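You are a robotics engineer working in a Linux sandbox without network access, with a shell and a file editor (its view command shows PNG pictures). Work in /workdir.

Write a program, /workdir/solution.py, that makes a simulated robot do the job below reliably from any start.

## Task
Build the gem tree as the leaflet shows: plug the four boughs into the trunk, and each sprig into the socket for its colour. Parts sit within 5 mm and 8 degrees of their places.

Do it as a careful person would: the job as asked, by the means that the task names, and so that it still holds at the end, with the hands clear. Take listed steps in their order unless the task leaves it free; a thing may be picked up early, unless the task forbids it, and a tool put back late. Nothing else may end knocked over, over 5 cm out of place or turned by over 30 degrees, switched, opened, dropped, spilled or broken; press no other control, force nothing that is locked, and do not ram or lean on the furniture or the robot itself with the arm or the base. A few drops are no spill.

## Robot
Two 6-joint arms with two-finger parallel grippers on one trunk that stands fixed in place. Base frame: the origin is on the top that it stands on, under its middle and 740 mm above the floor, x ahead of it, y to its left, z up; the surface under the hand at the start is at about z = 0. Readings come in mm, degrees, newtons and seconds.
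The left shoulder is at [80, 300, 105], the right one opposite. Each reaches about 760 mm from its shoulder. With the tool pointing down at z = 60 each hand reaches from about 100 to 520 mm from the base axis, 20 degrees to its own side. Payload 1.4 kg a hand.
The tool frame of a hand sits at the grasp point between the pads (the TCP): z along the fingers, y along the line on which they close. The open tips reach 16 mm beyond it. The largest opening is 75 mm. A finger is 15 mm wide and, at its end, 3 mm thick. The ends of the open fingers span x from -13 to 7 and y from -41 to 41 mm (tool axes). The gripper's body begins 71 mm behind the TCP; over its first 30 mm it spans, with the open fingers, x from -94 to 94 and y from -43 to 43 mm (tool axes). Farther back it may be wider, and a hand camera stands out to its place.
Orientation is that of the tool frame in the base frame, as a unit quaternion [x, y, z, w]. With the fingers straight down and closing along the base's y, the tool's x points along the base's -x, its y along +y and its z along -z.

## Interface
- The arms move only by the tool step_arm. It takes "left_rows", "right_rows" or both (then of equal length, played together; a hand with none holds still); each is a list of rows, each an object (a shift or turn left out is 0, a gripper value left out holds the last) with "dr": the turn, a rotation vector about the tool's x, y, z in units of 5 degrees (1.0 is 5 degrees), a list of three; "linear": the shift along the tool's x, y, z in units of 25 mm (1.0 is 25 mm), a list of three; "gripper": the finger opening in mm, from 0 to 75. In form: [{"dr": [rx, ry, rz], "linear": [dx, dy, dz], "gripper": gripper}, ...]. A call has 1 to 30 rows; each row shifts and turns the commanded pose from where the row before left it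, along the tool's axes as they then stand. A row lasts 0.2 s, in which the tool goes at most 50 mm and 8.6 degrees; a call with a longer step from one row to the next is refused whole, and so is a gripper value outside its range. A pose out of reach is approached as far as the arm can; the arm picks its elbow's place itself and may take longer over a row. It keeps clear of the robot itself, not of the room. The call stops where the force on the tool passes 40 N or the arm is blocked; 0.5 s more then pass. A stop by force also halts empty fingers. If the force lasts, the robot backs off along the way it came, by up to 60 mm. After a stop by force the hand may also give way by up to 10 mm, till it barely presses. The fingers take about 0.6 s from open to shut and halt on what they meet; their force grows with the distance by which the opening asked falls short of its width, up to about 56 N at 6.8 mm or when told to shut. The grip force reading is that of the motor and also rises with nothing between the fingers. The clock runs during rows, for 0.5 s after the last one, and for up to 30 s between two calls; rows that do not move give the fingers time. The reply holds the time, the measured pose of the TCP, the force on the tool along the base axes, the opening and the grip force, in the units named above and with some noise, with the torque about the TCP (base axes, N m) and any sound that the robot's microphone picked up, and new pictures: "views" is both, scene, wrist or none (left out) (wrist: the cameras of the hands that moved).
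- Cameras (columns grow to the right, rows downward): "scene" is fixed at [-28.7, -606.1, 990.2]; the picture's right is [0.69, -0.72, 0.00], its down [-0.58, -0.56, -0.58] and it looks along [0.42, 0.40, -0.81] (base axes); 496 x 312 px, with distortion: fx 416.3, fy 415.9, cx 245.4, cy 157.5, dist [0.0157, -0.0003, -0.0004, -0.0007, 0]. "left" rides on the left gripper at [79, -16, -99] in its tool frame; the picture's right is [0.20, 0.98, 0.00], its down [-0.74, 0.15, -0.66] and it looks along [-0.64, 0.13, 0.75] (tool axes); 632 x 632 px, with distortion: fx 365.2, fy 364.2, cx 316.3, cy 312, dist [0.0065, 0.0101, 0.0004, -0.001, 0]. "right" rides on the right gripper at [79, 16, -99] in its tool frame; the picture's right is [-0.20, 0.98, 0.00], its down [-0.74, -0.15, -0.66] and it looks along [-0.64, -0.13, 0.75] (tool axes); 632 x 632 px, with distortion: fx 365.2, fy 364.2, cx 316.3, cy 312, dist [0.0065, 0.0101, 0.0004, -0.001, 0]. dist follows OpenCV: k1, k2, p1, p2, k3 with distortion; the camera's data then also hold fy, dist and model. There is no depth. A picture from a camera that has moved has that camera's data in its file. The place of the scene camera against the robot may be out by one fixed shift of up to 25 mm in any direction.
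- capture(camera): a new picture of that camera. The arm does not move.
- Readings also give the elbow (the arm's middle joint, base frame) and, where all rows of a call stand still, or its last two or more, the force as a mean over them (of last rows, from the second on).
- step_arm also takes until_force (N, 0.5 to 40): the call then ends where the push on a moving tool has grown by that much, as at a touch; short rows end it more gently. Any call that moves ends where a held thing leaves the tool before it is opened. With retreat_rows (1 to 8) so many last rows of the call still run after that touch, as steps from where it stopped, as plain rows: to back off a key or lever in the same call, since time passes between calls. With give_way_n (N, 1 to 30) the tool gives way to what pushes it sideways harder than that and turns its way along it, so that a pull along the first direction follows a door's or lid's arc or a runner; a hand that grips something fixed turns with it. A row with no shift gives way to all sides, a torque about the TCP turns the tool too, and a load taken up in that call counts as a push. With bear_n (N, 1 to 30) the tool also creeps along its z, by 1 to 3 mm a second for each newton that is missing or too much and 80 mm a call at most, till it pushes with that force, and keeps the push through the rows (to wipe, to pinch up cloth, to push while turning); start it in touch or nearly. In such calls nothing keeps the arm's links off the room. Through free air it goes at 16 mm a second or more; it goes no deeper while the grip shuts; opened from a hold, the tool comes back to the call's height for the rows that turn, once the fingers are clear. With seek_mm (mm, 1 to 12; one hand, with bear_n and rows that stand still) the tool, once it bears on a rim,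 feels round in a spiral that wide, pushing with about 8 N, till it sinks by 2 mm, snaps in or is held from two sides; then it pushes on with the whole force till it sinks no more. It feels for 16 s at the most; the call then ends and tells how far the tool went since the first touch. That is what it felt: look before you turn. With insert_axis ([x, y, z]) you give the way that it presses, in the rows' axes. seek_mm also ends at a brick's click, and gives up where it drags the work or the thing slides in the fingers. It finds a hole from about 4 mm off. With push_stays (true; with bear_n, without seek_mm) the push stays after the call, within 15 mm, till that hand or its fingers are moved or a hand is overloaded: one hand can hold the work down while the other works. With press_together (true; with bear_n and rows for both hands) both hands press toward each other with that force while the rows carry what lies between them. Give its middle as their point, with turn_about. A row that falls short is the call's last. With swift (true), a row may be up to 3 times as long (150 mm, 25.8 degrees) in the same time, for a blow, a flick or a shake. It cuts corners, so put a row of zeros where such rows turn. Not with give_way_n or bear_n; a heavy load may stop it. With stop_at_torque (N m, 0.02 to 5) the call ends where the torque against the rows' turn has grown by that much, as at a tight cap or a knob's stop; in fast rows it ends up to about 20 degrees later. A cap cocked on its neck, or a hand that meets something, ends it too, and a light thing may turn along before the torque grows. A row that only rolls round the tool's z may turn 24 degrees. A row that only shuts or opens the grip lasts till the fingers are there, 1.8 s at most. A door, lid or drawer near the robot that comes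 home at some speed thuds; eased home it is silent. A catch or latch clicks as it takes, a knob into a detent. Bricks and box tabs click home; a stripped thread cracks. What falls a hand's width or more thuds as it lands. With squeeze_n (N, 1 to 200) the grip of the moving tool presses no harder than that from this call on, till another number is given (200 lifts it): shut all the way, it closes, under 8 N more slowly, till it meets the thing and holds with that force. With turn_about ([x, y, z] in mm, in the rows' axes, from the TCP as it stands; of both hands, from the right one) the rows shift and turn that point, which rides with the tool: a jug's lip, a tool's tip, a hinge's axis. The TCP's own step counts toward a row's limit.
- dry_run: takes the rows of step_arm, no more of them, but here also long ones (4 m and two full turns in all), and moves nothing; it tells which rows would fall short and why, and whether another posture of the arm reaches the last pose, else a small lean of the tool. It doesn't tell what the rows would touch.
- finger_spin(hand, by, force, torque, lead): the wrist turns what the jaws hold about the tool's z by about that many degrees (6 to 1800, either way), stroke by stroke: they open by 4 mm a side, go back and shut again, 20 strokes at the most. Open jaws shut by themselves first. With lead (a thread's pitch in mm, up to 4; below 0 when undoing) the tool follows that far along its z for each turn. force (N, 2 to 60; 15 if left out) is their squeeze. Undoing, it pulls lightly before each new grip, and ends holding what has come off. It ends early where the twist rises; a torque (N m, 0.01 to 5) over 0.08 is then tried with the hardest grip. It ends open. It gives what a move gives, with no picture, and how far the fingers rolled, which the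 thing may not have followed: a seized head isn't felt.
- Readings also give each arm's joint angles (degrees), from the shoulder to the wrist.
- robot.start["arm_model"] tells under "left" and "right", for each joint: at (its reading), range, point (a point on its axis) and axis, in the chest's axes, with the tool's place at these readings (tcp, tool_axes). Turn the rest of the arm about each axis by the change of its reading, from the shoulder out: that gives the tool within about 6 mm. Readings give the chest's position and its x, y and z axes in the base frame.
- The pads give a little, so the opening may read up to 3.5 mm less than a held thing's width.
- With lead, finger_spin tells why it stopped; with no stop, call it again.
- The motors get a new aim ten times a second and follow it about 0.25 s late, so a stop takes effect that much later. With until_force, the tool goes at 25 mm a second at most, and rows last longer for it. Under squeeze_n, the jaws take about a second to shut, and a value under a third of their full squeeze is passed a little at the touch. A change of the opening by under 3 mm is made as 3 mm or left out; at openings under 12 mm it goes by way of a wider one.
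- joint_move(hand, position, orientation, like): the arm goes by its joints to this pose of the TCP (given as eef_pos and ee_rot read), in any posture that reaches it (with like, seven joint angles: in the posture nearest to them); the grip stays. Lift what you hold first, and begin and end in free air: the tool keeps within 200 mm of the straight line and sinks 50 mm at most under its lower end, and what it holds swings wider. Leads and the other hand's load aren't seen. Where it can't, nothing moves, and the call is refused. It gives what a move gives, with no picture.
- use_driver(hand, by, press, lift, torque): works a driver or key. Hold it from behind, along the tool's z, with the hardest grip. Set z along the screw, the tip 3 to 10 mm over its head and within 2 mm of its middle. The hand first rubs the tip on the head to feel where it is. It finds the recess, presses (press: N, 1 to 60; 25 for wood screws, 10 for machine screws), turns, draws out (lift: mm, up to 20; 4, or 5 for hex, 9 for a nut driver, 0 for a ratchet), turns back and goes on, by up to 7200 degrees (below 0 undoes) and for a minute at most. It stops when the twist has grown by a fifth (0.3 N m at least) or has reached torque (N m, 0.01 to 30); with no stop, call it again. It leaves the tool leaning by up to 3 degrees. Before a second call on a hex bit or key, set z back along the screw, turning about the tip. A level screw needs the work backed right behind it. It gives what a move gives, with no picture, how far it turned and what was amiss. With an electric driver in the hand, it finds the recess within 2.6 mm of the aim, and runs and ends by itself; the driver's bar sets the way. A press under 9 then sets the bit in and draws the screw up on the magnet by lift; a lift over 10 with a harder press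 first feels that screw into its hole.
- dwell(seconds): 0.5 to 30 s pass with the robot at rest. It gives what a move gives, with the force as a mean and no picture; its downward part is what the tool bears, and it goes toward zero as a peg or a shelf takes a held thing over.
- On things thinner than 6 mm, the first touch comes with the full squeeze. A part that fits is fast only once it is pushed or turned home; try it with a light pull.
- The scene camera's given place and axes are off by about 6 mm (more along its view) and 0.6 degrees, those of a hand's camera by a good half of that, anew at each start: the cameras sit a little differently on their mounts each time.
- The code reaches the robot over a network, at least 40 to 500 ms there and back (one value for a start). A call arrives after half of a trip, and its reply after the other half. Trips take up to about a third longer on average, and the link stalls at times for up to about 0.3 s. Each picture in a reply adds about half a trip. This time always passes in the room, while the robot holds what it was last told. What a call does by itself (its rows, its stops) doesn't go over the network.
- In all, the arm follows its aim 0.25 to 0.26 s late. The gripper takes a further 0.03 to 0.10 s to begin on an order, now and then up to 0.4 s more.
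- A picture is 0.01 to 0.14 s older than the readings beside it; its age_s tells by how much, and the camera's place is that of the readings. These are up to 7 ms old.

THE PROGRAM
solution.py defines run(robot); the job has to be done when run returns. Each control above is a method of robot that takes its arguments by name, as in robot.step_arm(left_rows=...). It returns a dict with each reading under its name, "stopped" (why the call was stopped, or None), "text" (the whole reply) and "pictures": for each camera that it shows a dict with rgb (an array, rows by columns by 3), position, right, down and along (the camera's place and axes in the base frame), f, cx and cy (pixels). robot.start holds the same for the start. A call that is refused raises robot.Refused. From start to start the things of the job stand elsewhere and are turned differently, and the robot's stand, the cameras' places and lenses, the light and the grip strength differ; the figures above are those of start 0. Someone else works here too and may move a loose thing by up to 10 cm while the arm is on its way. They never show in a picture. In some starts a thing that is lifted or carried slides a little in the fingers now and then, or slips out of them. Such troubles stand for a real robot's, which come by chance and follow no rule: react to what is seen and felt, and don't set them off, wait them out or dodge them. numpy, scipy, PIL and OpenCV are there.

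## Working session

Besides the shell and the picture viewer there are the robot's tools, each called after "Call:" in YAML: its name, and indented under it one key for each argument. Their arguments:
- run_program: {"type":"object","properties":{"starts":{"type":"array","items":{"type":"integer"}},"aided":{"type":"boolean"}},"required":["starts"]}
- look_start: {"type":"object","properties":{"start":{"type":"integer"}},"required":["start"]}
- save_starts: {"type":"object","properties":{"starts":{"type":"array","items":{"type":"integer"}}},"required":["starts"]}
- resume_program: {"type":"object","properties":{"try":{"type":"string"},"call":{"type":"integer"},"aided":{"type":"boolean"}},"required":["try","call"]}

Start 0 reads:
t: 0.0
left_eef_pos: [396.2, 295.9, 122.4]
left_ee_rot: [-0.001, 1.0, -0.003, -0.005]
left_force: [0.4, -0.6, 0.1]
left_wrist_torque: [-0.03, 0.0, -0.01]
left_opening: 74.9
left_finger_force: 0.1
left_joint angles: [0.4, 24.8, 0.0, 74.9, 80.8, 89.6, 0.6]
left_elbow: [191.1, 298.9, 345.0]
right_eef_pos: [393.1, -295.7, 126.3]
right_ee_rot: [0.004, 1.0, 0.003, -0.014]
right_force: [-0.2, -1.2, 0.1]
right_wrist_torque: [0.01, 0.0, -0.01]
right_opening: 74.9
right_finger_force: 0.1
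right_joint angles: [0.5, 25.2, 0.0, 73.7, 82.6, 89.7, 0.9]
right_elbow: [192.1, -299.0, 343.8]
chest position: [-0.0, 0.1, 105.1]
chest axes: [[1.0, 0.0, 0.0], [0.0, 1.0, 0.0], [0.0, 0.0, 1.0]]
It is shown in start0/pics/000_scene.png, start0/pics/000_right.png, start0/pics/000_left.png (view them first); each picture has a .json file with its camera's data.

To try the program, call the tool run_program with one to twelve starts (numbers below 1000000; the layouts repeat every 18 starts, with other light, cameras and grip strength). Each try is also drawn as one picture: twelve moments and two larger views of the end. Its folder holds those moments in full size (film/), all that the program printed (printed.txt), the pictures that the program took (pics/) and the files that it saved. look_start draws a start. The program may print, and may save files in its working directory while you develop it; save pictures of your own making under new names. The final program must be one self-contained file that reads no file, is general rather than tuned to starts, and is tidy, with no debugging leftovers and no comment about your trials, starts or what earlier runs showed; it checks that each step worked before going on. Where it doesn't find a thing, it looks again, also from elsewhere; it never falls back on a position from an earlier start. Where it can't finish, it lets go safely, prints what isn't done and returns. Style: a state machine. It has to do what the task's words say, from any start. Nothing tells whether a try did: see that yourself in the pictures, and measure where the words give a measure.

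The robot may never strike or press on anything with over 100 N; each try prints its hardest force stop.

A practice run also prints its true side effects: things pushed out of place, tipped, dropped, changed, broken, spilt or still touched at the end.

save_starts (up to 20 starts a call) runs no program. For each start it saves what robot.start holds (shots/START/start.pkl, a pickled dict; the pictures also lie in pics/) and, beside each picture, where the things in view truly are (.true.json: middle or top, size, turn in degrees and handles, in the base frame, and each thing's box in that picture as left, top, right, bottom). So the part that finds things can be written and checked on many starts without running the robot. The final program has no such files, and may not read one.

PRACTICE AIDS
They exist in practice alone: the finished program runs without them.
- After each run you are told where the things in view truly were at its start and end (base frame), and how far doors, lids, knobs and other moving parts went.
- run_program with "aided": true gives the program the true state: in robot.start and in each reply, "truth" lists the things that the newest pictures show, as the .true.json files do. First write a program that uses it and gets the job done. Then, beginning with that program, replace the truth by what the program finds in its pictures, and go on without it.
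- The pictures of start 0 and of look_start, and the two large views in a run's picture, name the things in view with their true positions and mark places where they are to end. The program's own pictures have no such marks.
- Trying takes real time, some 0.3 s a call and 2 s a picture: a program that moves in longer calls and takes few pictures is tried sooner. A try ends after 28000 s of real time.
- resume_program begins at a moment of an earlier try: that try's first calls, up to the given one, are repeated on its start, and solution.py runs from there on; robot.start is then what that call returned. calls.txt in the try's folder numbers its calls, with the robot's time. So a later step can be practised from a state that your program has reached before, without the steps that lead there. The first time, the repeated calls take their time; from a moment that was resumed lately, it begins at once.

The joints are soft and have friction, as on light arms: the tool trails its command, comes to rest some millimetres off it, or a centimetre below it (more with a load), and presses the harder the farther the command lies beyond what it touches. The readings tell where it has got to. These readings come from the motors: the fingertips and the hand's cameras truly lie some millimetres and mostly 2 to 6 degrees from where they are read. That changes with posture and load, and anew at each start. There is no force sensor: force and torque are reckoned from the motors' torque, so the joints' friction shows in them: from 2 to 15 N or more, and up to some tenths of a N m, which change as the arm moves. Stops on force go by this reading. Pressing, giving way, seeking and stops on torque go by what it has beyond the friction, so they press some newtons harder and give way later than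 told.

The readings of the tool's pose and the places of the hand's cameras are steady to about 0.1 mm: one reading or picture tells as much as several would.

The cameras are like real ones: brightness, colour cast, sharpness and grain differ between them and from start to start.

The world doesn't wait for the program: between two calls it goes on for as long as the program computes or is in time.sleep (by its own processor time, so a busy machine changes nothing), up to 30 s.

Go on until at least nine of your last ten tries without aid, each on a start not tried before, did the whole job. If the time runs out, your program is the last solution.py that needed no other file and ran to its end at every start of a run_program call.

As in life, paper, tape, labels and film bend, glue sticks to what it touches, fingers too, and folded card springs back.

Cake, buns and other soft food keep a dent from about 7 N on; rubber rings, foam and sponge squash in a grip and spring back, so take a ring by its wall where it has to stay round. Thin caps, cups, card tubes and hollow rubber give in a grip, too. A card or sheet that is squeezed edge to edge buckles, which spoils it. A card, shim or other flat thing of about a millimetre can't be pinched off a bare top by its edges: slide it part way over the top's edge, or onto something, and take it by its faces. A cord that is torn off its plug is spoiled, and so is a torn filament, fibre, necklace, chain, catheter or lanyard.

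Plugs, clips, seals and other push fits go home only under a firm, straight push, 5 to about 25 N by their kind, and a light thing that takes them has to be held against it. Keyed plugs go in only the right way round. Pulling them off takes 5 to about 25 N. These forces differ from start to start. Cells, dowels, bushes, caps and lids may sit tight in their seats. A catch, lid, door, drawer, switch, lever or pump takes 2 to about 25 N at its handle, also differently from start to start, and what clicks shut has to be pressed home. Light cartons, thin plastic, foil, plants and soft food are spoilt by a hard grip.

```bash
cd /workdir; ls -laR . | head -50; nproc; python3 -c "import numpy, scipy, cv2, PIL; print(numpy.__version__, scipy.__version__, cv2.__version__, PIL.__version__)"; for f in start0/pics/*.json; do echo $f; cat $f; echo; done
```

```text
.:
total 16
drwxr-xr-x  4 agent agent 4096 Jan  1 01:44 .
drwxr-xr-x 22 root  root  4096 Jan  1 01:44 ..
drwxr-xr-x  2 agent agent 4096 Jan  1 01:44 pics
drwxr-xr-x  3 agent agent 4096 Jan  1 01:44 start0

./pics:
total 8
drwxr-xr-x 2 agent agent 4096 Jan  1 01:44 .
drwxr-xr-x 4 agent agent 4096 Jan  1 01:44 ..

./start0:
total 12
drwxr-xr-x 3 agent agent 4096 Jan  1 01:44 .
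drwxr-xr-x 4 agent agent 4096 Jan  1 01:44 ..
drwxr-xr-x 2 agent agent 4096 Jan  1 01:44 pics

./start0/pics:
total 1188
drwxr-xr-x 2 agent agent   4096 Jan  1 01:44 .
drwxr-xr-x 3 agent agent   4096 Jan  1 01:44 ..
-rw-r--r-- 1 agent agent    273 Jan  1  1970 000_left.json
-rw-r--r-- 1 agent agent 433879 Jan  1  1970 000_left.png
-rw-r--r-- 1 agent agent    273 Jan  1  1970 000_right.json
-rw-r--r-- 1 agent agent 486448 Jan  1  1970 000_right.png
-rw-r--r-- 1 agent agent    275 Jan  1  1970 000_scene.json
-rw-r--r-- 1 agent agent 272108 Jan  1  1970 000_scene.png
2
2.3.5 1.16.1 4.12.0 12.3.0
start0/pics/000_left.json
{"position": [316.7, 279.8, 224.0], "right": [-0.2048, 0.9788, -0.0023], "down": [0.7447, 0.1573, 0.6487], "along": [0.6353, 0.1311, -0.7611], "f": 365.2, "cx": 316.3, "cy": 312.0, "fy": 364.2, "dist": [0.0065, 0.0101, 0.0004, -0.001, 0], "model": "radial", "age_s": 0.016}
start0/pics/000_right.json
{"position": [317.3, -279.7, 228.7], "right": [0.2108, 0.9776, 0.0012], "down": [0.7547, -0.1635, 0.6354], "along": [0.6212, -0.133, -0.7722], "f": 365.2, "cx": 316.3, "cy": 312.0, "fy": 364.2, "dist": [0.0065, 0.0101, 0.0004, -0.001, 0], "model": "radial", "age_s": 0.044}
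start0/pics/000_scene.json
{"position": [-28.7, -606.1, 990.2], "right": [0.6944, -0.7196, 0.0], "down": [-0.585, -0.5645, -0.5824], "along": [0.4191, 0.4044, -0.8129], "f": 416.3, "cx": 245.4, "cy": 157.5, "fy": 415.9, "dist": [0.0157, -0.0003, -0.0004, -0.0007, 0], "model": "radial", "age_s": 0.035}
```

View /workdir/start0/pics/000_scene.png

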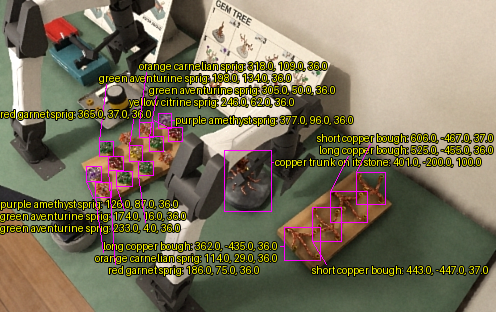

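View /workdir/start0/pics/000_right.png

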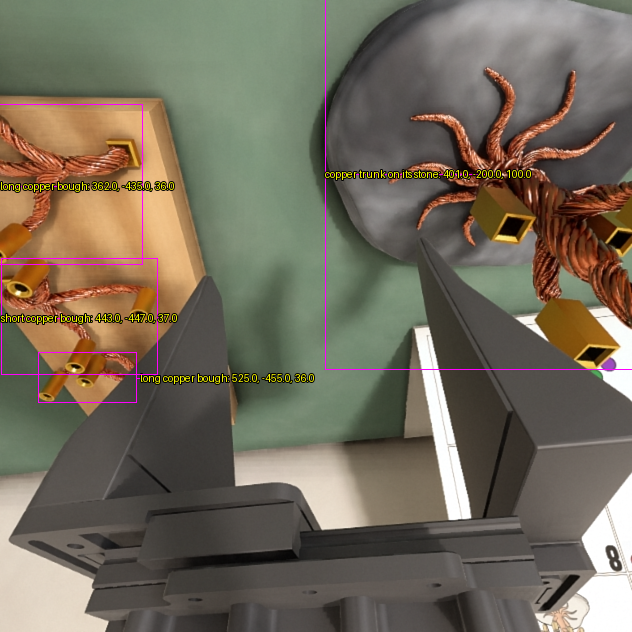

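View /workdir/start0/pics/000_left.png

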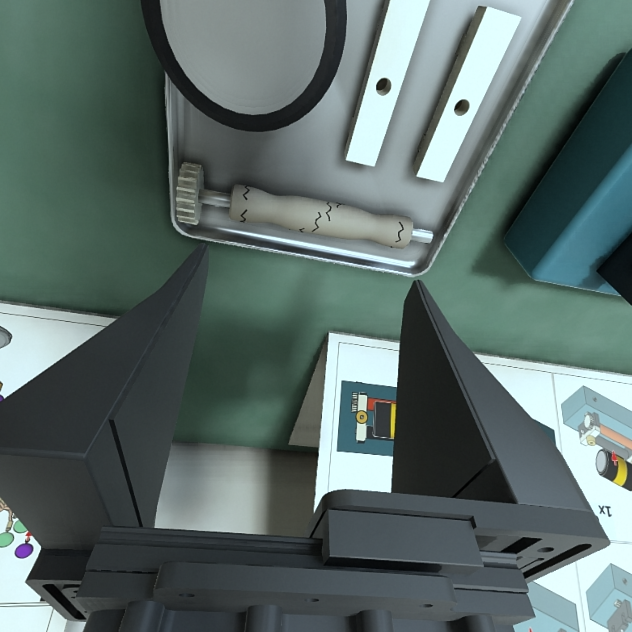

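Call:
save_starts:
  starts: [0,1,2,3,4,5,6,7,8,9,10,11,12,13,14,15,16,17]

```text
shots/0: start.pkl, pics/000_scene.true.json, pics/000_right.true.json, pics/000_left.true.json
shots/1: start.pkl, pics/000_scene.true.json, pics/000_right.true.json, pics/000_left.true.json
shots/2: start.pkl, pics/000_scene.true.json, pics/000_right.true.json, pics/000_left.true.json
shots/3: start.pkl, pics/000_scene.true.json, pics/000_right.true.json, pics/000_left.true.json
shots/4: start.pkl, pics/000_scene.true.json, pics/000_right.true.json, pics/000_left.true.json
shots/5: start.pkl, pics/000_scene.true.json, pics/000_right.true.json, pics/000_left.true.json
shots/6: start.pkl, pics/000_scene.true.json, pics/000_right.true.json, pics/000_left.true.json
shots/7: start.pkl, pics/000_scene.true.json, pics/000_right.true.json, pics/000_left.true.json
shots/8: start.pkl, pics/000_scene.true.json, pics/000_right.true.json, pics/000_left.true.json
shots/9: start.pkl, pics/000_scene.true.json, pics/000_right.true.json, pics/000_left.true.json
shots/10: start.pkl, pics/000_scene.true.json, pics/000_right.true.json, pics/000_left.true.json
shots/11: start.pkl, pics/000_scene.true.json, pics/000_right.true.json, pics/000_left.true.json
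shots/12: start.pkl, pics/000_scene.true.json, pics/000_right.true.json, pics/000_left.true.json
shots/13: start.pkl, pics/000_scene.true.json, pics/000_right.true.json, pics/000_left.true.json
shots/14: start.pkl, pics/000_scene.true.json, pics/000_right.true.json, pics/000_left.true.json
shots/15: start.pkl, pics/000_scene.true.json, pics/000_right.true.json, pics/000_left.true.json
shots/16: start.pkl, pics/000_scene.true.json, pics/000_right.true.json, pics/000_left.true.json
shots/17: start.pkl, pics/000_scene.true.json, pics/000_right.true.json, pics/000_left.true.json
```

Call:
look_start:
  start: 1

```text
t: 0.0
left_eef_pos: [396.0, 295.1, 124.4]
left_ee_rot: [0.0, 1.0, -0.003, -0.005]
left_force: [-0.1, 0.5, -0.2]
left_wrist_torque: [0.04, 0.03, 0.02]
left_opening: 75.0
left_finger_force: 0.1
left_joint angles: [0.5, 24.9, 0.0, 74.4, 81.3, 89.6, 0.5]
left_elbow: [190.8, 299.0, 343.9]
right_eef_pos: [396.8, -295.5, 127.0]
right_ee_rot: [-0.001, 1.0, 0.004, -0.004]
right_force: [0.4, -0.1, 0.1]
right_wrist_torque: [0.01, 0.04, 0.01]
right_opening: 75.0
right_finger_force: 0.0
right_joint angles: [0.5, 25.0, 0.0, 73.6, 81.8, 89.6, 0.4]
right_elbow: [191.8, -298.8, 343.9]
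chest position: [0.0, -0.1, 105.1]
chest axes: [[1.0, 0.0, 0.0], [0.0, 1.0, 0.0], [0.0, 0.0, 1.0]]
pictures: runs/002_start1/pics/000_scene.png, runs/002_start1/pics/000_right.png, runs/002_start1/pics/000_left.png
```

```bash
cd /workdir; ls -R shots/0 runs; cat shots/0/pics/000_scene.true.json; echo; cat shots/0/pics/000_right.true.json; python3 -c "
import pickle
s=pickle.load(open('shots/0/start.pkl','rb'))
for k,v in s.items():
    if k=='pictures':
        for c,p in v.items(): print(c,{a:(b.shape if hasattr(b,'shape') and a=='rgb' else b) for a,b in p.items()})
    else: print(k,repr(v))
"
```

```text
runs:
002_start1

runs/002_start1:
pics

runs/002_start1/pics:
000_left.json
000_left.png
000_right.json
000_right.png
000_scene.json
000_scene.png

shots/0:
pics
start.pkl

shots/0/pics:
000_left.json
000_left.png
000_left.true.json
000_right.json
000_right.png
000_right.true.json
000_scene.json
000_scene.png
000_scene.true.json
{"time_s": 0.0, "things": [{"name": "copper trunk on its stone", "centre": [401.0, -200.0, 100.0], "size": [177.0, 139.0, 200.0], "yaw": -106.0, "tilt": 0, "foot_top_z": [0.0, 200.0], "box": [224, 150, 271, 211]}, {"name": "long copper bough", "centre": [362.0, -435.0, 36.0], "size": [111.0, 74.0, 66.0], "yaw": -97.0, "tilt": 3, "foot_top_z": [0.0, 72.0], "box": [284, 227, 320, 260]}, {"name": "long copper bough", "centre": [525.0, -455.0, 36.0], "size": [111.0, 74.0, 66.0], "yaw": -97.0, "tilt": 3, "foot_top_z": [0.0, 72.0], "box": [330, 191, 367, 222]}, {"name": "short copper bough", "centre": [443.0, -447.0, 37.0], "size": [94.0, 72.0, 68.0], "yaw": 83.0, "tilt": 3, "foot_top_z": [0.0, 74.0], "box": [312, 207, 341, 241]}, {"name": "short copper bough", "centre": [606.0, -467.0, 37.0], "size": [94.0, 72.0, 68.0], "yaw": 83.0, "tilt": 3,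 "foot_top_z": [0.0, 74.0], "box": [356, 172, 385, 204]}, {"name": "yellow citrine sprig", "centre": [246.0, 62.0, 36.0], "size": [42.0, 42.0, 62.0], "yaw": -102.0, "tilt": 0, "foot_top_z": [5.0, 67.0], "box": [129, 145, 142, 161]}, {"name": "purple amethyst sprig", "centre": [126.0, 87.0, 36.0], "size": [42.0, 42.0, 62.0], "yaw": -102.0, "tilt": 0, "foot_top_z": [5.0, 67.0], "box": [86, 166, 101, 181]}, {"name": "green aventurine sprig", "centre": [305.0, 50.0, 36.0], "size": [42.0, 42.0, 62.0], "yaw": -102.0, "tilt": 0, "foot_top_z": [5.0, 67.0], "box": [149, 136, 163, 151]}, {"name": "green aventurine sprig", "centre": [174.0, 16.0, 36.0], "size": [42.0, 42.0, 62.0], "yaw": -102.0, "tilt": 0, "foot_top_z": [5.0, 67.0], "box": [116, 171, 132, 186]}, {"name": "purple amethyst sprig", "centre": [377.0, 96.0, 36.0], "size": [42.0, 42.0, 62.0], "yaw": -102.0, "tilt": 0, "foot_top_z": [5.0, 67.0], "box": [158, 113, 171, 128]}, {"name": "green aventurine sprig", "centre": [198.0, 134.0, 36.0], "size": [42.0, 42.0, 62.0], "yaw": -102.0, "tilt": 0, "foot_top_z": [5.0, 67.0], "box": [99, 141, 113, 156]}, {"name": "green aventurine sprig", "centre": [233.0, 4.0, 36.0], "size": [42.0, 42.0, 62.0], "yaw": -102.0, "tilt": 0, "foot_top_z": [5.0, 67.0], "box": [138, 161, 153, 175]}, {"name": "red garnet sprig", "centre": [365.0, 37.0, 36.0], "size": [42.0, 42.0, 62.0], "yaw": -102.0, "tilt": 0, "foot_top_z": [5.0, 67.0], "box": [168, 127, 182, 141]}, {"name": "orange carnelian sprig", "centre": [114.0, 29.0, 36.0], "size": [42.0, 42.0, 62.0], "yaw": -102.0, "tilt": 0, "foot_top_z": [5.0, 67.0], "box": [95, 182, 111, 197]}, {"name": "orange carnelian sprig", "centre": [318.0, 109.0, 36.0], "size": [42.0, 42.0, 62.0], "yaw": -102.0, "tilt": 0, "foot_top_z": [5.0, 67.0], "box": [139, 122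, 153, 137]}, {"name": "red garnet sprig", "centre": [186.0, 75.0, 36.0], "size": [42.0, 42.0, 62.0], "yaw": -102.0, "tilt": 0, "foot_top_z": [5.0, 67.0], "box": [108, 156, 123, 170]}]}
{"time_s": 0.0, "things": [{"name": "copper trunk on its stone", "centre": [401.0, -200.0, 100.0], "size": [177.0, 139.0, 200.0], "yaw": -106.0, "tilt": 0, "foot_top_z": [0.0, 200.0], "box": [325, -17, 645, 369]}, {"name": "long copper bough", "centre": [362.0, -435.0, 36.0], "size": [111.0, 74.0, 66.0], "yaw": -97.0, "tilt": 3, "foot_top_z": [0.0, 72.0], "box": [-10, 104, 142, 264]}, {"name": "long copper bough", "centre": [525.0, -455.0, 36.0], "size": [111.0, 74.0, 66.0], "yaw": -97.0, "tilt": 3, "foot_top_z": [0.0, 72.0], "box": [38, 352, 136, 402]}, {"name": "short copper bough", "centre": [443.0, -447.0, 37.0], "size": [94.0, 72.0, 68.0], "yaw": 83.0, "tilt": 3, "foot_top_z": [0.0, 74.0], "box": [1, 258, 157, 374]}, {"name": "short copper bough", "centre": [606.0, -467.0, 37.0], "size": [94.0, 72.0, 68.0], "yaw": 83.0, "tilt": 3, "foot_top_z": [0.0, 74.0]}, {"name": "yellow citrine sprig", "centre": [246.0, 62.0, 36.0], "size": [42.0, 42.0, 62.0], "yaw": -102.0, "tilt": 0, "foot_top_z": [5.0, 67.0]}, {"name": "purple amethyst sprig", "centre": [126.0, 87.0, 36.0], "size": [42.0, 42.0, 62.0], "yaw": -102.0, "tilt": 0, "foot_top_z": [5.0, 67.0]}, {"name": "green aventurine sprig", "centre": [305.0, 50.0, 36.0], "size": [42.0, 42.0, 62.0], "yaw": -102.0, "tilt": 0, "foot_top_z": [5.0, 67.0]}, {"name": "green aventurine sprig", "centre": [174.0, 16.0, 36.0], "size": [42.0, 42.0, 62.0], "yaw": -102.0, "tilt": 0, "foot_top_z": [5.0, 67.0]}, {"name": "purple amethyst sprig", "centre": [377.0, 96.0, 36.0], "size": [42.0, 42.0, 62.0], "yaw": -102.0, "tilt": 0, "foot_top_z": [5.0, 67.0]}, {"name":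 "green aventurine sprig", "centre": [198.0, 134.0, 36.0], "size": [42.0, 42.0, 62.0], "yaw": -102.0, "tilt": 0, "foot_top_z": [5.0, 67.0]}, {"name": "green aventurine sprig", "centre": [233.0, 4.0, 36.0], "size": [42.0, 42.0, 62.0], "yaw": -102.0, "tilt": 0, "foot_top_z": [5.0, 67.0]}, {"name": "red garnet sprig", "centre": [365.0, 37.0, 36.0], "size": [42.0, 42.0, 62.0], "yaw": -102.0, "tilt": 0, "foot_top_z": [5.0, 67.0]}, {"name": "orange carnelian sprig", "centre": [114.0, 29.0, 36.0], "size": [42.0, 42.0, 62.0], "yaw": -102.0, "tilt": 0, "foot_top_z": [5.0, 67.0]}, {"name": "orange carnelian sprig", "centre": [318.0, 109.0, 36.0], "size": [42.0, 42.0, 62.0], "yaw": -102.0, "tilt": 0, "foot_top_z": [5.0, 67.0]}, {"name": "red garnet sprig", "centre": [186.0, 75.0, 36.0], "size": [42.0, 42.0, 62.0], "yaw": -102.0, "tilt": 0, "foot_top_z": [5.0, 67.0]}]}stopped None
text 't: 0.0\nleft_eef_pos: [396.2, 295.9, 122.4]\nleft_ee_rot: [-0.001, 1.0, -0.003, -0.005]\nleft_force: [0.4, -0.6, 0.1]\nleft_wrist_torque: [-0.03, 0.0, -0.01]\nleft_opening: 74.9\nleft_finger_force: 0.1\nleft_joint angles: [0.4, 24.8, 0.0, 74.9, 80.8, 89.6, 0.6]\nleft_elbow: [191.1, 298.9, 345.0]\nright_eef_pos: [393.1, -295.7, 126.3]\nright_ee_rot: [0.004, 1.0, 0.003, -0.014]\nright_force: [-0.2, -1.2, 0.1]\nright_wrist_torque: [0.01, 0.0, -0.01]\nright_opening: 74.9\nright_finger_force: 0.1\nright_joint angles: [0.5, 25.2, 0.0, 73.7, 82.6, 89.7, 0.9]\nright_elbow: [192.1, -299.0, 343.8]\nchest position: [-0.0, 0.1, 105.1]\nchest axes: [[1.0, 0.0, 0.0], [0.0, 1.0, 0.0], [0.0, 0.0, 1.0]]'
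t 0.0
left_eef_pos [396.2, 295.9, 122.4]
left_ee_rot [-0.001, 1.0, -0.003, -0.005]
left_force [0.4, -0.6, 0.1]
left_wrist_torque [-0.03, 0.0, -0.01]
left_opening 74.9
left_finger_force 0.1
left_joint angles [0.4, 24.8, 0.0, 74.9, 80.8, 89.6, 0.6]
left_elbow [191.1, 298.9, 345.0]
right_eef_pos [393.1, -295.7, 126.3]
right_ee_rot [0.004, 1.0, 0.003, -0.014]
right_force [-0.2, -1.2, 0.1]
right_wrist_torque [0.01, 0.0, -0.01]
right_opening 74.9
right_finger_force 0.1
right_joint angles [0.5, 25.2, 0.0, 73.7, 82.6, 89.7, 0.9]
right_elbow [192.1, -299.0, 343.8]
chest position [-0.0, 0.1, 105.1]
chest axes [[1.0, 0.0, 0.0], [0.0, 1.0, 0.0], [0.0, 0.0, 1.0]]
scene {'position': array([ -28.7, -606.1,  990.2]), 'right': array([ 0.6944, -0.7196,  0.    ]), 'down': array([-0.585 , -0.5645, -0.5824]), 'along': array([ 0.4191,  0.4044, -0.8129]), 'f': 416.3, 'cx': 245.4, 'cy': 157.5, 'fy': 415.9, 'dist': array([ 0.0157, -0.0003, -0.0004, -0.0007,  0.    ]), 'model': 'radial', 'age_s': 0.035, 'rgb': (312, 496, 3)}
right {'position': array([ 317.3, -279.7,  228.7]), 'right': array([0.2108, 0.9776, 0.0012]), 'down': array([ 0.7547, -0.1635,  0.6354]), 'along': array([ 0.6212, -0.133 , -0.7722]), 'f': 365.2, 'cx': 316.3, 'cy': 312.0, 'fy': 364.2, 'dist': array([ 0.0065,  0.0101,  0.0004, -0.001 ,  0.    ]), 'model': 'radial', 'age_s': 0.044, 'rgb': (632, 632, 3)}
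left {'position': array([316.7, 279.8, 224. ]), 'right': array([-0.2048,  0.9788, -0.0023]), 'down': array([0.7447, 0.1573, 0.6487]), 'along': array([ 0.6353,  0.1311, -0.7611]), 'f': 365.2, 'cx': 316.3, 'cy': 312.0, 'fy': 364.2, 'dist': array([ 0.0065,  0.0101,  0.0004, -0.001 ,  0.    ]), 'model': 'radial', 'age_s': 0.016, 'rgb': (632, 632, 3)}
arm_model {'left': {'at': [0.43, 24.84, 0.0, 74.93, 80.81, 89.65, 0.55], 'range': [[-148.0, 173.0], [-88.0, 118.0], [0.0, 0.0], [2.0, 175.0], [-88.0, 88.0], [2.0, 178.0], [-118.0, 118.0]], 'point': [[60.0, 300.0, -40.9], [80.0, 299.8, 0.0], [80.0, 299.8, 0.0], [190.9, 299.0, 239.6], [442.5, 297.1, 257.2], [481.3, 296.9, 182.8], [441.4, 296.9, 147.9]], 'axis': [[0.0, 0.0, -1.0], [0.0075, 1.0, 0.0], [0.0, 0.0, 0.0], [0.0075, 1.0, 0.0], [0.0075, 1.0, 0.0], [0.9999, -0.0075, -0.0101], [0.0102, 0.0061, 0.9999]], 'slides': [False, False, False, False, False, False, False], 'tcp': [396.1, 296.0, 17.4], 'tool_axes': [[-0.9999, -0.0022, 0.0102], [-0.0022, 1.0, -0.006], [-0.0102, -0.0061, -0.9999]]}, 'right': {'at': [0.46, 25.17, 0.0, 73.73, 82.65, 89.67, 0.88], 'range': [[-148.0, 173.0], [-88.0, 118.0], [0.0, 0.0], [2.0, 175.0], [-88.0, 88.0], [2.0, 178.0], [-118.0, 118.0]], 'point': [[60.0, -300.0, -40.9], [80.0, -299.8, 0.0], [80.0, -299.8, 0.0], [192.3, -298.9, 239.0], [443.6, -296.9, 260.3], [481.1, -296.6, 185.3], [440.6, -296.7, 151.1]], 'axis': [[0.0, 0.0, 1.0], [-0.008, 1.0, 0.0], [0.0, 0.0, 0.0], [-0.008, 1.0, 0.0], [-0.008, 1.0, 0.0], [-0.9996, -0.008, 0.0271], [-0.0271, 0.0056, -0.9996]], 'slides': [False, False, False, False, False, False, False], 'tcp': [393.1, -295.7, 21.3], 'tool_axes': [[-0.9996, 0.0074, 0.0272], [0.0075, 1.0, 0.0054], [-0.0271, 0.0056, -0.9996]]}}
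```

View /workdir/runs/002_start1/pics/000_scene.png

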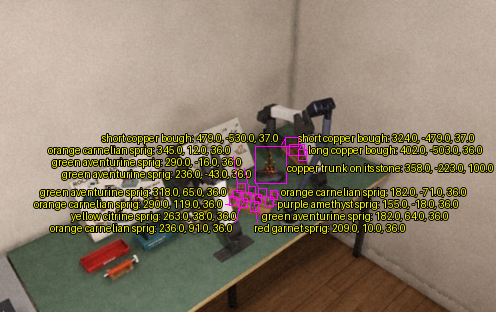

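```bash
cd /workdir; mkdir -p v; cat > mont.py <<'E'
import pickle,cv2,numpy as np,json
ims=[];R=[];L=[]
for i in range(18):
    s=pickle.load(open(f'shots/{i}/start.pkl','rb'))
    p=s['pictures']['scene']
    im=p['rgb'][:,:,::-1].copy()
    print(i,im.shape,p['position'],p['f'],s['pictures']['right']['f'],s['pictures']['right']['rgb'].shape,s['pictures']['right']['dist'], s['right_eef_pos'],s['left_eef_pos'])
    im=cv2.resize(im,(496,312));cv2.putText(im,str(i),(5,25),0,0.9,(0,255,255),2)
    ims.append(im)
    r=cv2.resize(s['pictures']['right']['rgb'][:,:,::-1],(316,316));cv2.putText(r,str(i),(5,25),0,0.9,(0,255,255),2);R.append(r)
    r=cv2.resize(s['pictures']['left']['rgb'][:,:,::-1],(316,316));cv2.putText(r,str(i),(5,25),0,0.9,(0,255,255),2);L.append(r)
for k in range(2):
    cv2.imwrite(f'v/scenes{k}.png',np.vstack([np.hstack(ims[k*9+j*3:k*9+j*3+3]) for j in range(3)]))
cv2.imwrite('v/rights.png',np.vstack([np.hstack(R[j*6:j*6+6]) for j in range(3)]))
cv2.imwrite('v/lefts.png',np.vstack([np.hstack(L[j*6:j*6+6]) for j in range(3)]))
for i in range(18):
    t=json.load(open(f'shots/{i}/pics/000_scene.true.json'))['things']
    print(i,len(t))
    for x in t:
        if 'sprig' not in x['name']: print('   ',x['name'],x['centre'],x['size'],x['yaw'],x['tilt'])
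    sp=[x for x in t if 'sprig' in x['name']]
    c=np.array([x['centre'] for x in sp])
    print('    sprigs',len(sp),c.mean(0).round(),c.min(0),c.max(0),set(x['yaw'] for x in sp),''.join(x['name'][0] for x in sp))
E
python3 mont.py
```

```text
0 (312, 496, 3) [ -28.7 -606.1  990.2] 416.3 365.2 (632, 632, 3) [ 0.0065  0.0101  0.0004 -0.001   0.    ] [393.1, -295.7, 126.3] [396.2, 295.9, 122.4]
1 (312, 496, 3) [-1044.3  1183.   1383.4] 416.3 365.2 (632, 632, 3) [ 0.0065  0.0101  0.0004 -0.001   0.    ] [396.8, -295.5, 127.0] [396.0, 295.1, 124.4]
2 (312, 496, 3) [  36.4 1223.2  384. ] 416.3 365.2 (632, 632, 3) [ 0.0065  0.0101  0.0004 -0.001   0.    ] [392.5, -295.6, 126.4] [392.2, 295.7, 124.0]
3 (312, 496, 3) [-260.  -465.2  766.3] 416.3 365.2 (632, 632, 3) [ 0.0065  0.0101  0.0004 -0.001   0.    ] [397.0, -295.8, 124.2] [397.1, 295.1, 121.0]
4 (312, 496, 3) [-737.4 1745.8  891. ] 416.3 365.2 (632, 632, 3) [ 0.0065  0.0101  0.0004 -0.001   0.    ] [397.1, -295.6, 124.5] [398.2, 295.8, 117.1]
5 (312, 496, 3) [-238.3  486.4  716.1] 416.3 365.2 (632, 632, 3) [ 0.0065  0.0101  0.0004 -0.001   0.    ] [397.0, -297.5, 125.1] [396.3, 295.3, 121.4]
6 (312, 496, 3) [-347.6  422.1 1259.8] 416.3 365.2 (632, 632, 3) [ 0.0065  0.0101  0.0004 -0.001   0.    ] [397.2, -295.8, 128.1] [395.9, 294.9, 125.0]
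7 (312, 496, 3) [ 19.4 780.3 374.8] 416.3 365.2 (632, 632, 3) [ 0.0065  0.0101  0.0004 -0.001   0.    ] [396.2, -295.4, 124.5] [397.8, 295.2, 120.8]
8 (312, 496, 3) [-178.1  173.6 1336.8] 416.3 365.2 (632, 632, 3) [ 0.0065  0.0101  0.0004 -0.001   0.    ] [396.8, -296.6, 124.3] [398.1, 295.2, 113.6]
9 (312, 496, 3) [  73.  -171.4 1064.1] 416.3 365.2 (632, 632, 3) [ 0.0065  0.0101  0.0004 -0.001   0.    ] [398.3, -295.1, 128.8] [397.2, 295.8, 127.9]
10 (312, 496, 3) [-359.1  433.2  735.1] 416.3 365.2 (632, 632, 3) [ 0.0065  0.0101  0.0004 -0.001   0.    ] [396.6, -295.6, 126.0] [397.1, 295.2, 126.3]
11 (312, 496, 3) [-259.5  497.3  687.8] 416.3 365.2 (632, 632, 3) [ 0.0065  0.0101  0.0004 -0.001   0.    ] [394.6, -295.5, 128.1] [397.3, 295.4, 122.6]
12 (312, 496, 3) [-278.3 1496.4  587.2] 416.3 365.2 (632, 632, 3) [ 0.0065  0.0101  0.0004 -0.001   0.    ] [398.0, -295.1, 123.8] [396.8, 295.2, 120.8]
13 (312, 496, 3) [-104.4  318.7  900.1] 353.1 365.2 (632, 632, 3) [ 0.0065  0.0101  0.0004 -0.001   0.    ] [397.5, -295.4, 124.5] [397.1, 295.7, 125.4]
14 (312, 496, 3) [-22.5 463.5 870.3] 353.6 365.2 (632, 632, 3) [ 0.0065  0.0101  0.0004 -0.001   0.    ] [397.9, -295.0, 124.6] [396.8, 295.3, 121.4]
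15 (312, 496, 3) [-106.7 -467.6  895.7] 366.8 365.2 (632, 632, 3) [ 0.0065  0.0101  0.0004 -0.001   0.    ] [396.2, -295.4, 123.9] [396.5, 295.1, 120.8]
16 (312, 496, 3) [-129.2 -475.3  888.4] 367.1 365.2 (632, 632, 3) [ 0.0065  0.0101  0.0004 -0.001   0.    ] [396.5, -296.0, 123.9] [395.9, 295.6, 120.6]
17 (312, 496, 3) [-260.7 -535.8  805. ] 383.2 365.2 (632, 632, 3) [ 0.0065  0.0101  0.0004 -0.001   0.    ] [392.8, -296.3, 126.4] [398.1, 295.1, 107.2]
0 16
    copper trunk on its stone [401.0, -200.0, 100.0] [177.0, 139.0, 200.0] -106.0 0
    long copper bough [362.0, -435.0, 36.0] [111.0, 74.0, 66.0] -97.0 3
    long copper bough [525.0, -455.0, 36.0] [111.0, 74.0, 66.0] -97.0 3
    short copper bough [443.0, -447.0, 37.0] [94.0, 72.0, 68.0] 83.0 3
    short copper bough [606.0, -467.0, 37.0] [94.0, 72.0, 68.0] 83.0 3
    sprigs 11 [240.  64.  36.] [114.   4.  36.] [377. 134.  36.] {-102.0} ypggpggroor
1 16
    copper trunk on its stone [358.0, -223.0, 100.0] [177.0, 139.0, 200.0] -127.0 0
    long copper bough [402.0, -503.0, 36.0] [111.0, 74.0, 66.0] -108.0 3
    short copper bough [324.0, -479.0, 37.0] [94.0, 72.0, 68.0] 72.0 3
    short copper bough [479.0, -530.0, 37.0] [94.0, 72.0, 68.0] 72.0 3
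    sprigs 12 [254.  33.  36.] [155. -71.  36.] [345. 147.  36.] {-63.0} ypggpggooroo
2 16
    copper trunk on its stone [389.0, -39.0, 100.0] [177.0, 139.0, 200.0] -117.0 0
    long copper bough [337.0, -249.0, 36.0] [111.0, 74.0, 66.0] -94.0 3
    long copper bough [501.0, -260.0, 36.0] [111.0, 74.0, 66.0] -94.0 3
    short copper bough [419.0, -257.0, 37.0] [94.0, 72.0, 68.0] 86.0 3
    short copper bough [582.0, -268.0, 37.0] [94.0, 72.0, 68.0] 86.0 3
    sprigs 11 [342. 206.  36.] [220. 146.  36.] [475. 272.  36.] {-96.0} ypggpggroor
3 16
    copper trunk on its stone [384.0, -27.0, 100.0] [177.0, 139.0, 200.0] -103.0 0
    long copper bough [203.0, -271.0, 36.0] [111.0, 74.0, 66.0] -89.0 3
    long copper bough [367.0, -269.0, 36.0] [111.0, 74.0, 66.0] -89.0 3
    short copper bough [285.0, -272.0, 37.0] [94.0, 72.0, 68.0] 91.0 3
    short copper bough [449.0, -270.0, 37.0] [94.0, 72.0, 68.0] 91.0 3
    sprigs 11 [272. 215.  36.] [154. 155.  36.] [402. 277.  36.] {-92.0} ypggpggroor
4 16
    copper trunk on its stone [399.0, -33.0, 100.0] [177.0, 139.0, 200.0] -106.0 0
    long copper bough [181.0, -266.0, 36.0] [111.0, 74.0, 66.0] -97.0 3
    long copper bough [344.0, -287.0, 36.0] [111.0, 74.0, 66.0] -97.0 3
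    short copper bough [262.0, -278.0, 37.0] [94.0, 72.0, 68.0] 83.0 3
    short copper bough [425.0, -299.0, 37.0] [94.0, 72.0, 68.0] 83.0 3
    sprigs 11 [334. 234.  36.] [207. 163.  36.] [453. 286.  36.] {-93.0} ypggpggroro
5 16
    copper trunk on its stone [352.0, -345.0, 100.0] [177.0, 139.0, 200.0] -77.0 0
    long copper bough [331.0, -576.0, 36.0] [111.0, 74.0, 66.0] -85.0 3
    long copper bough [494.0, -561.0, 36.0] [111.0, 74.0, 66.0] -85.0 3
    short copper bough [413.0, -571.0, 37.0] [94.0, 72.0, 68.0] 95.0 3
    short copper bough [576.0, -556.0, 37.0] [94.0, 72.0, 68.0] 95.0 3
    sprigs 11 [230. -66.  36.] [ 122. -166.   36.] [348.  38.  36.] {-68.0} ypggpggroor
6 16
    copper trunk on its stone [260.0, -440.0, 100.0] [177.0, 139.0, 200.0] -69.0 0
    long copper bough [171.0, -707.0, 36.0] [111.0, 74.0, 66.0] -74.0 3
    long copper bough [328.0, -662.0, 36.0] [111.0, 74.0, 66.0] -74.0 3
    short copper bough [250.0, -686.0, 37.0] [94.0, 72.0, 68.0] 106.0 3
    short copper bough [408.0, -642.0, 37.0] [94.0, 72.0, 68.0] 106.0 3
    sprigs 11 [ 213. -135.   36.] [  86. -194.   36.] [352. -63.  36.] {-104.0} ypggpggroor
7 16
    copper trunk on its stone [331.0, -38.0, 100.0] [177.0, 139.0, 200.0] -108.0 0
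    long copper bough [421.0, -287.0, 36.0] [111.0, 74.0, 66.0] -79.0 3
    short copper bough [341.0, -305.0, 37.0] [94.0, 72.0, 68.0] 101.0 3
    short copper bough [502.0, -273.0, 37.0] [94.0, 72.0, 68.0] 101.0 3
    sprigs 12 [356. 202.  36.] [239. 137.  36.] [484. 257.  36.] {-90.0} ypggpggrooro
8 16
    copper trunk on its stone [346.0, -29.0, 100.0] [177.0, 139.0, 200.0] -59.0 0
    long copper bough [170.0, -256.0, 36.0] [111.0, 74.0, 66.0] -88.0 3
    long copper bough [334.0, -250.0, 36.0] [111.0, 74.0, 66.0] -88.0 3
    short copper bough [252.0, -255.0, 37.0] [94.0, 72.0, 68.0] 92.0 3
    short copper bough [416.0, -249.0, 37.0] [94.0, 72.0, 68.0] 92.0 3
    sprigs 11 [328. 209.  36.] [195. 151.  36.] [461. 267.  36.] {-104.0} ypggpgrooro
9 16
    copper trunk on its stone [401.0, -120.0, 100.0] [177.0, 139.0, 200.0] -72.0 0
    long copper bough [265.0, -404.0, 36.0] [111.0, 74.0, 66.0] -84.0 3
    long copper bough [428.0, -387.0, 36.0] [111.0, 74.0, 66.0] -84.0 3
    short copper bough [347.0, -398.0, 37.0] [94.0, 72.0, 68.0] 96.0 3
    short copper bough [510.0, -380.0, 37.0] [94.0, 72.0, 68.0] 96.0 3
    sprigs 11 [311. 165.  36.] [180. 109.  36.] [452. 243.  36.] {-116.0} ypggpggroor
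10 16
    copper trunk on its stone [260.0, -390.0, 100.0] [177.0, 139.0, 200.0] -70.0 0
    long copper bough [44.0, -687.0, 36.0] [111.0, 74.0, 66.0] -81.0 3
    short copper bough [125.0, -676.0, 37.0] [94.0, 72.0, 68.0] 99.0 3
    short copper bough [287.0, -650.0, 37.0] [94.0, 72.0, 68.0] 99.0 3
    sprigs 12 [ 207. -101.   36.] [  86. -166.   36.] [338. -42.  36.] {-94.0} ypggpggrooro
11 16
    copper trunk on its stone [339.0, -415.0, 100.0] [177.0, 139.0, 200.0] -91.0 0
    long copper bough [165.0, -721.0, 36.0] [111.0, 74.0, 66.0] -65.0 3
    short copper bough [240.0, -688.0, 37.0] [94.0, 72.0, 68.0] 115.0 3
    short copper bough [388.0, -618.0, 37.0] [94.0, 72.0, 68.0] 115.0 3
    sprigs 12 [ 222. -122.   36.] [ 113. -221.   36.] [344. -28.  36.] {-71.0} ypggpggrooro
12 16
    copper trunk on its stone [401.0, 10.0, 100.0] [177.0, 139.0, 200.0] -91.0 0
    long copper bough [247.0, -283.0, 36.0] [111.0, 74.0, 66.0] -93.0 3
    long copper bough [410.0, -290.0, 36.0] [111.0, 74.0, 66.0] -93.0 3
    short copper bough [328.0, -289.0, 37.0] [94.0, 72.0, 68.0] 87.0 3
    short copper bough [492.0, -296.0, 37.0] [94.0, 72.0, 68.0] 87.0 3
    sprigs 11 [286. 259.  36.] [169. 192.  36.] [413. 327.  36.] {-87.0} ypggpggroor
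13 16
    copper trunk on its stone [350.0, -90.0, 100.0] [177.0, 139.0, 200.0] -72.0 0
    long copper bough [363.0, -354.0, 36.0] [111.0, 74.0, 66.0] -82.0 3
    long copper bough [525.0, -331.0, 36.0] [111.0, 74.0, 66.0] -82.0 3
    short copper bough [444.0, -345.0, 37.0] [94.0, 72.0, 68.0] 98.0 3
    short copper bough [606.0, -321.0, 37.0] [94.0, 72.0, 68.0] 98.0 3
    sprigs 11 [285. 120.  36.] [167.  59.  36.] [415. 181.  36.] {-92.0} ypggpggroor
14 16
    copper trunk on its stone [392.0, -194.0, 100.0] [177.0, 139.0, 200.0] -79.0 0
    long copper bough [215.0, -438.0, 36.0] [111.0, 74.0, 66.0] -111.0 3
    long copper bough [368.0, -496.0, 36.0] [111.0, 74.0, 66.0] -111.0 3
    short copper bough [291.0, -469.0, 37.0] [94.0, 72.0, 68.0] 69.0 3
    short copper bough [444.0, -526.0, 37.0] [94.0, 72.0, 68.0] 69.0 3
    sprigs 11 [251.  73.  36.] [147.  -5.  36.] [370. 169.  36.] {-76.0} ypggpggoroo
15 16
    copper trunk on its stone [369.0, -125.0, 100.0] [177.0, 139.0, 200.0] -99.0 0
    long copper bough [175.0, -385.0, 36.0] [111.0, 74.0, 66.0] -90.0 3
    long copper bough [339.0, -385.0, 36.0] [111.0, 74.0, 66.0] -90.0 3
    short copper bough [257.0, -387.0, 37.0] [94.0, 72.0, 68.0] 90.0 3
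    short copper bough [421.0, -387.0, 37.0] [94.0, 72.0, 68.0] 90.0 3
    sprigs 11 [249. 106.  36.] [123.  46.  36.] [386. 176.  36.] {-102.0} ypggpggroor
16 16
    copper trunk on its stone [318.0, -119.0, 100.0] [177.0, 139.0, 200.0] -81.0 0
    long copper bough [215.0, -394.0, 36.0] [111.0, 74.0, 66.0] -79.0 3
    long copper bough [376.0, -363.0, 36.0] [111.0, 74.0, 66.0] -79.0 3
    short copper bough [296.0, -381.0, 37.0] [94.0, 72.0, 68.0] 101.0 3
    short copper bough [457.0, -350.0, 37.0] [94.0, 72.0, 68.0] 101.0 3
    sprigs 11 [270. 160.  36.] [139. 102.  36.] [410. 236.  36.] {-112.0} ypggpggroor
17 16
    copper trunk on its stone [347.0, -204.0, 100.0] [177.0, 139.0, 200.0] -82.0 0
    long copper bough [153.0, -405.0, 36.0] [111.0, 74.0, 66.0] -96.0 3
    long copper bough [316.0, -422.0, 36.0] [111.0, 74.0, 66.0] -96.0 3
    short copper bough [235.0, -416.0, 37.0] [94.0, 72.0, 68.0] 84.0 3
    short copper bough [398.0, -433.0, 37.0] [94.0, 72.0, 68.0] 84.0 3
    sprigs 11 [224.  19.  36.] [ 97. -40.  36.] [362.  91.  36.] {-104.0} ypggpggroor
```

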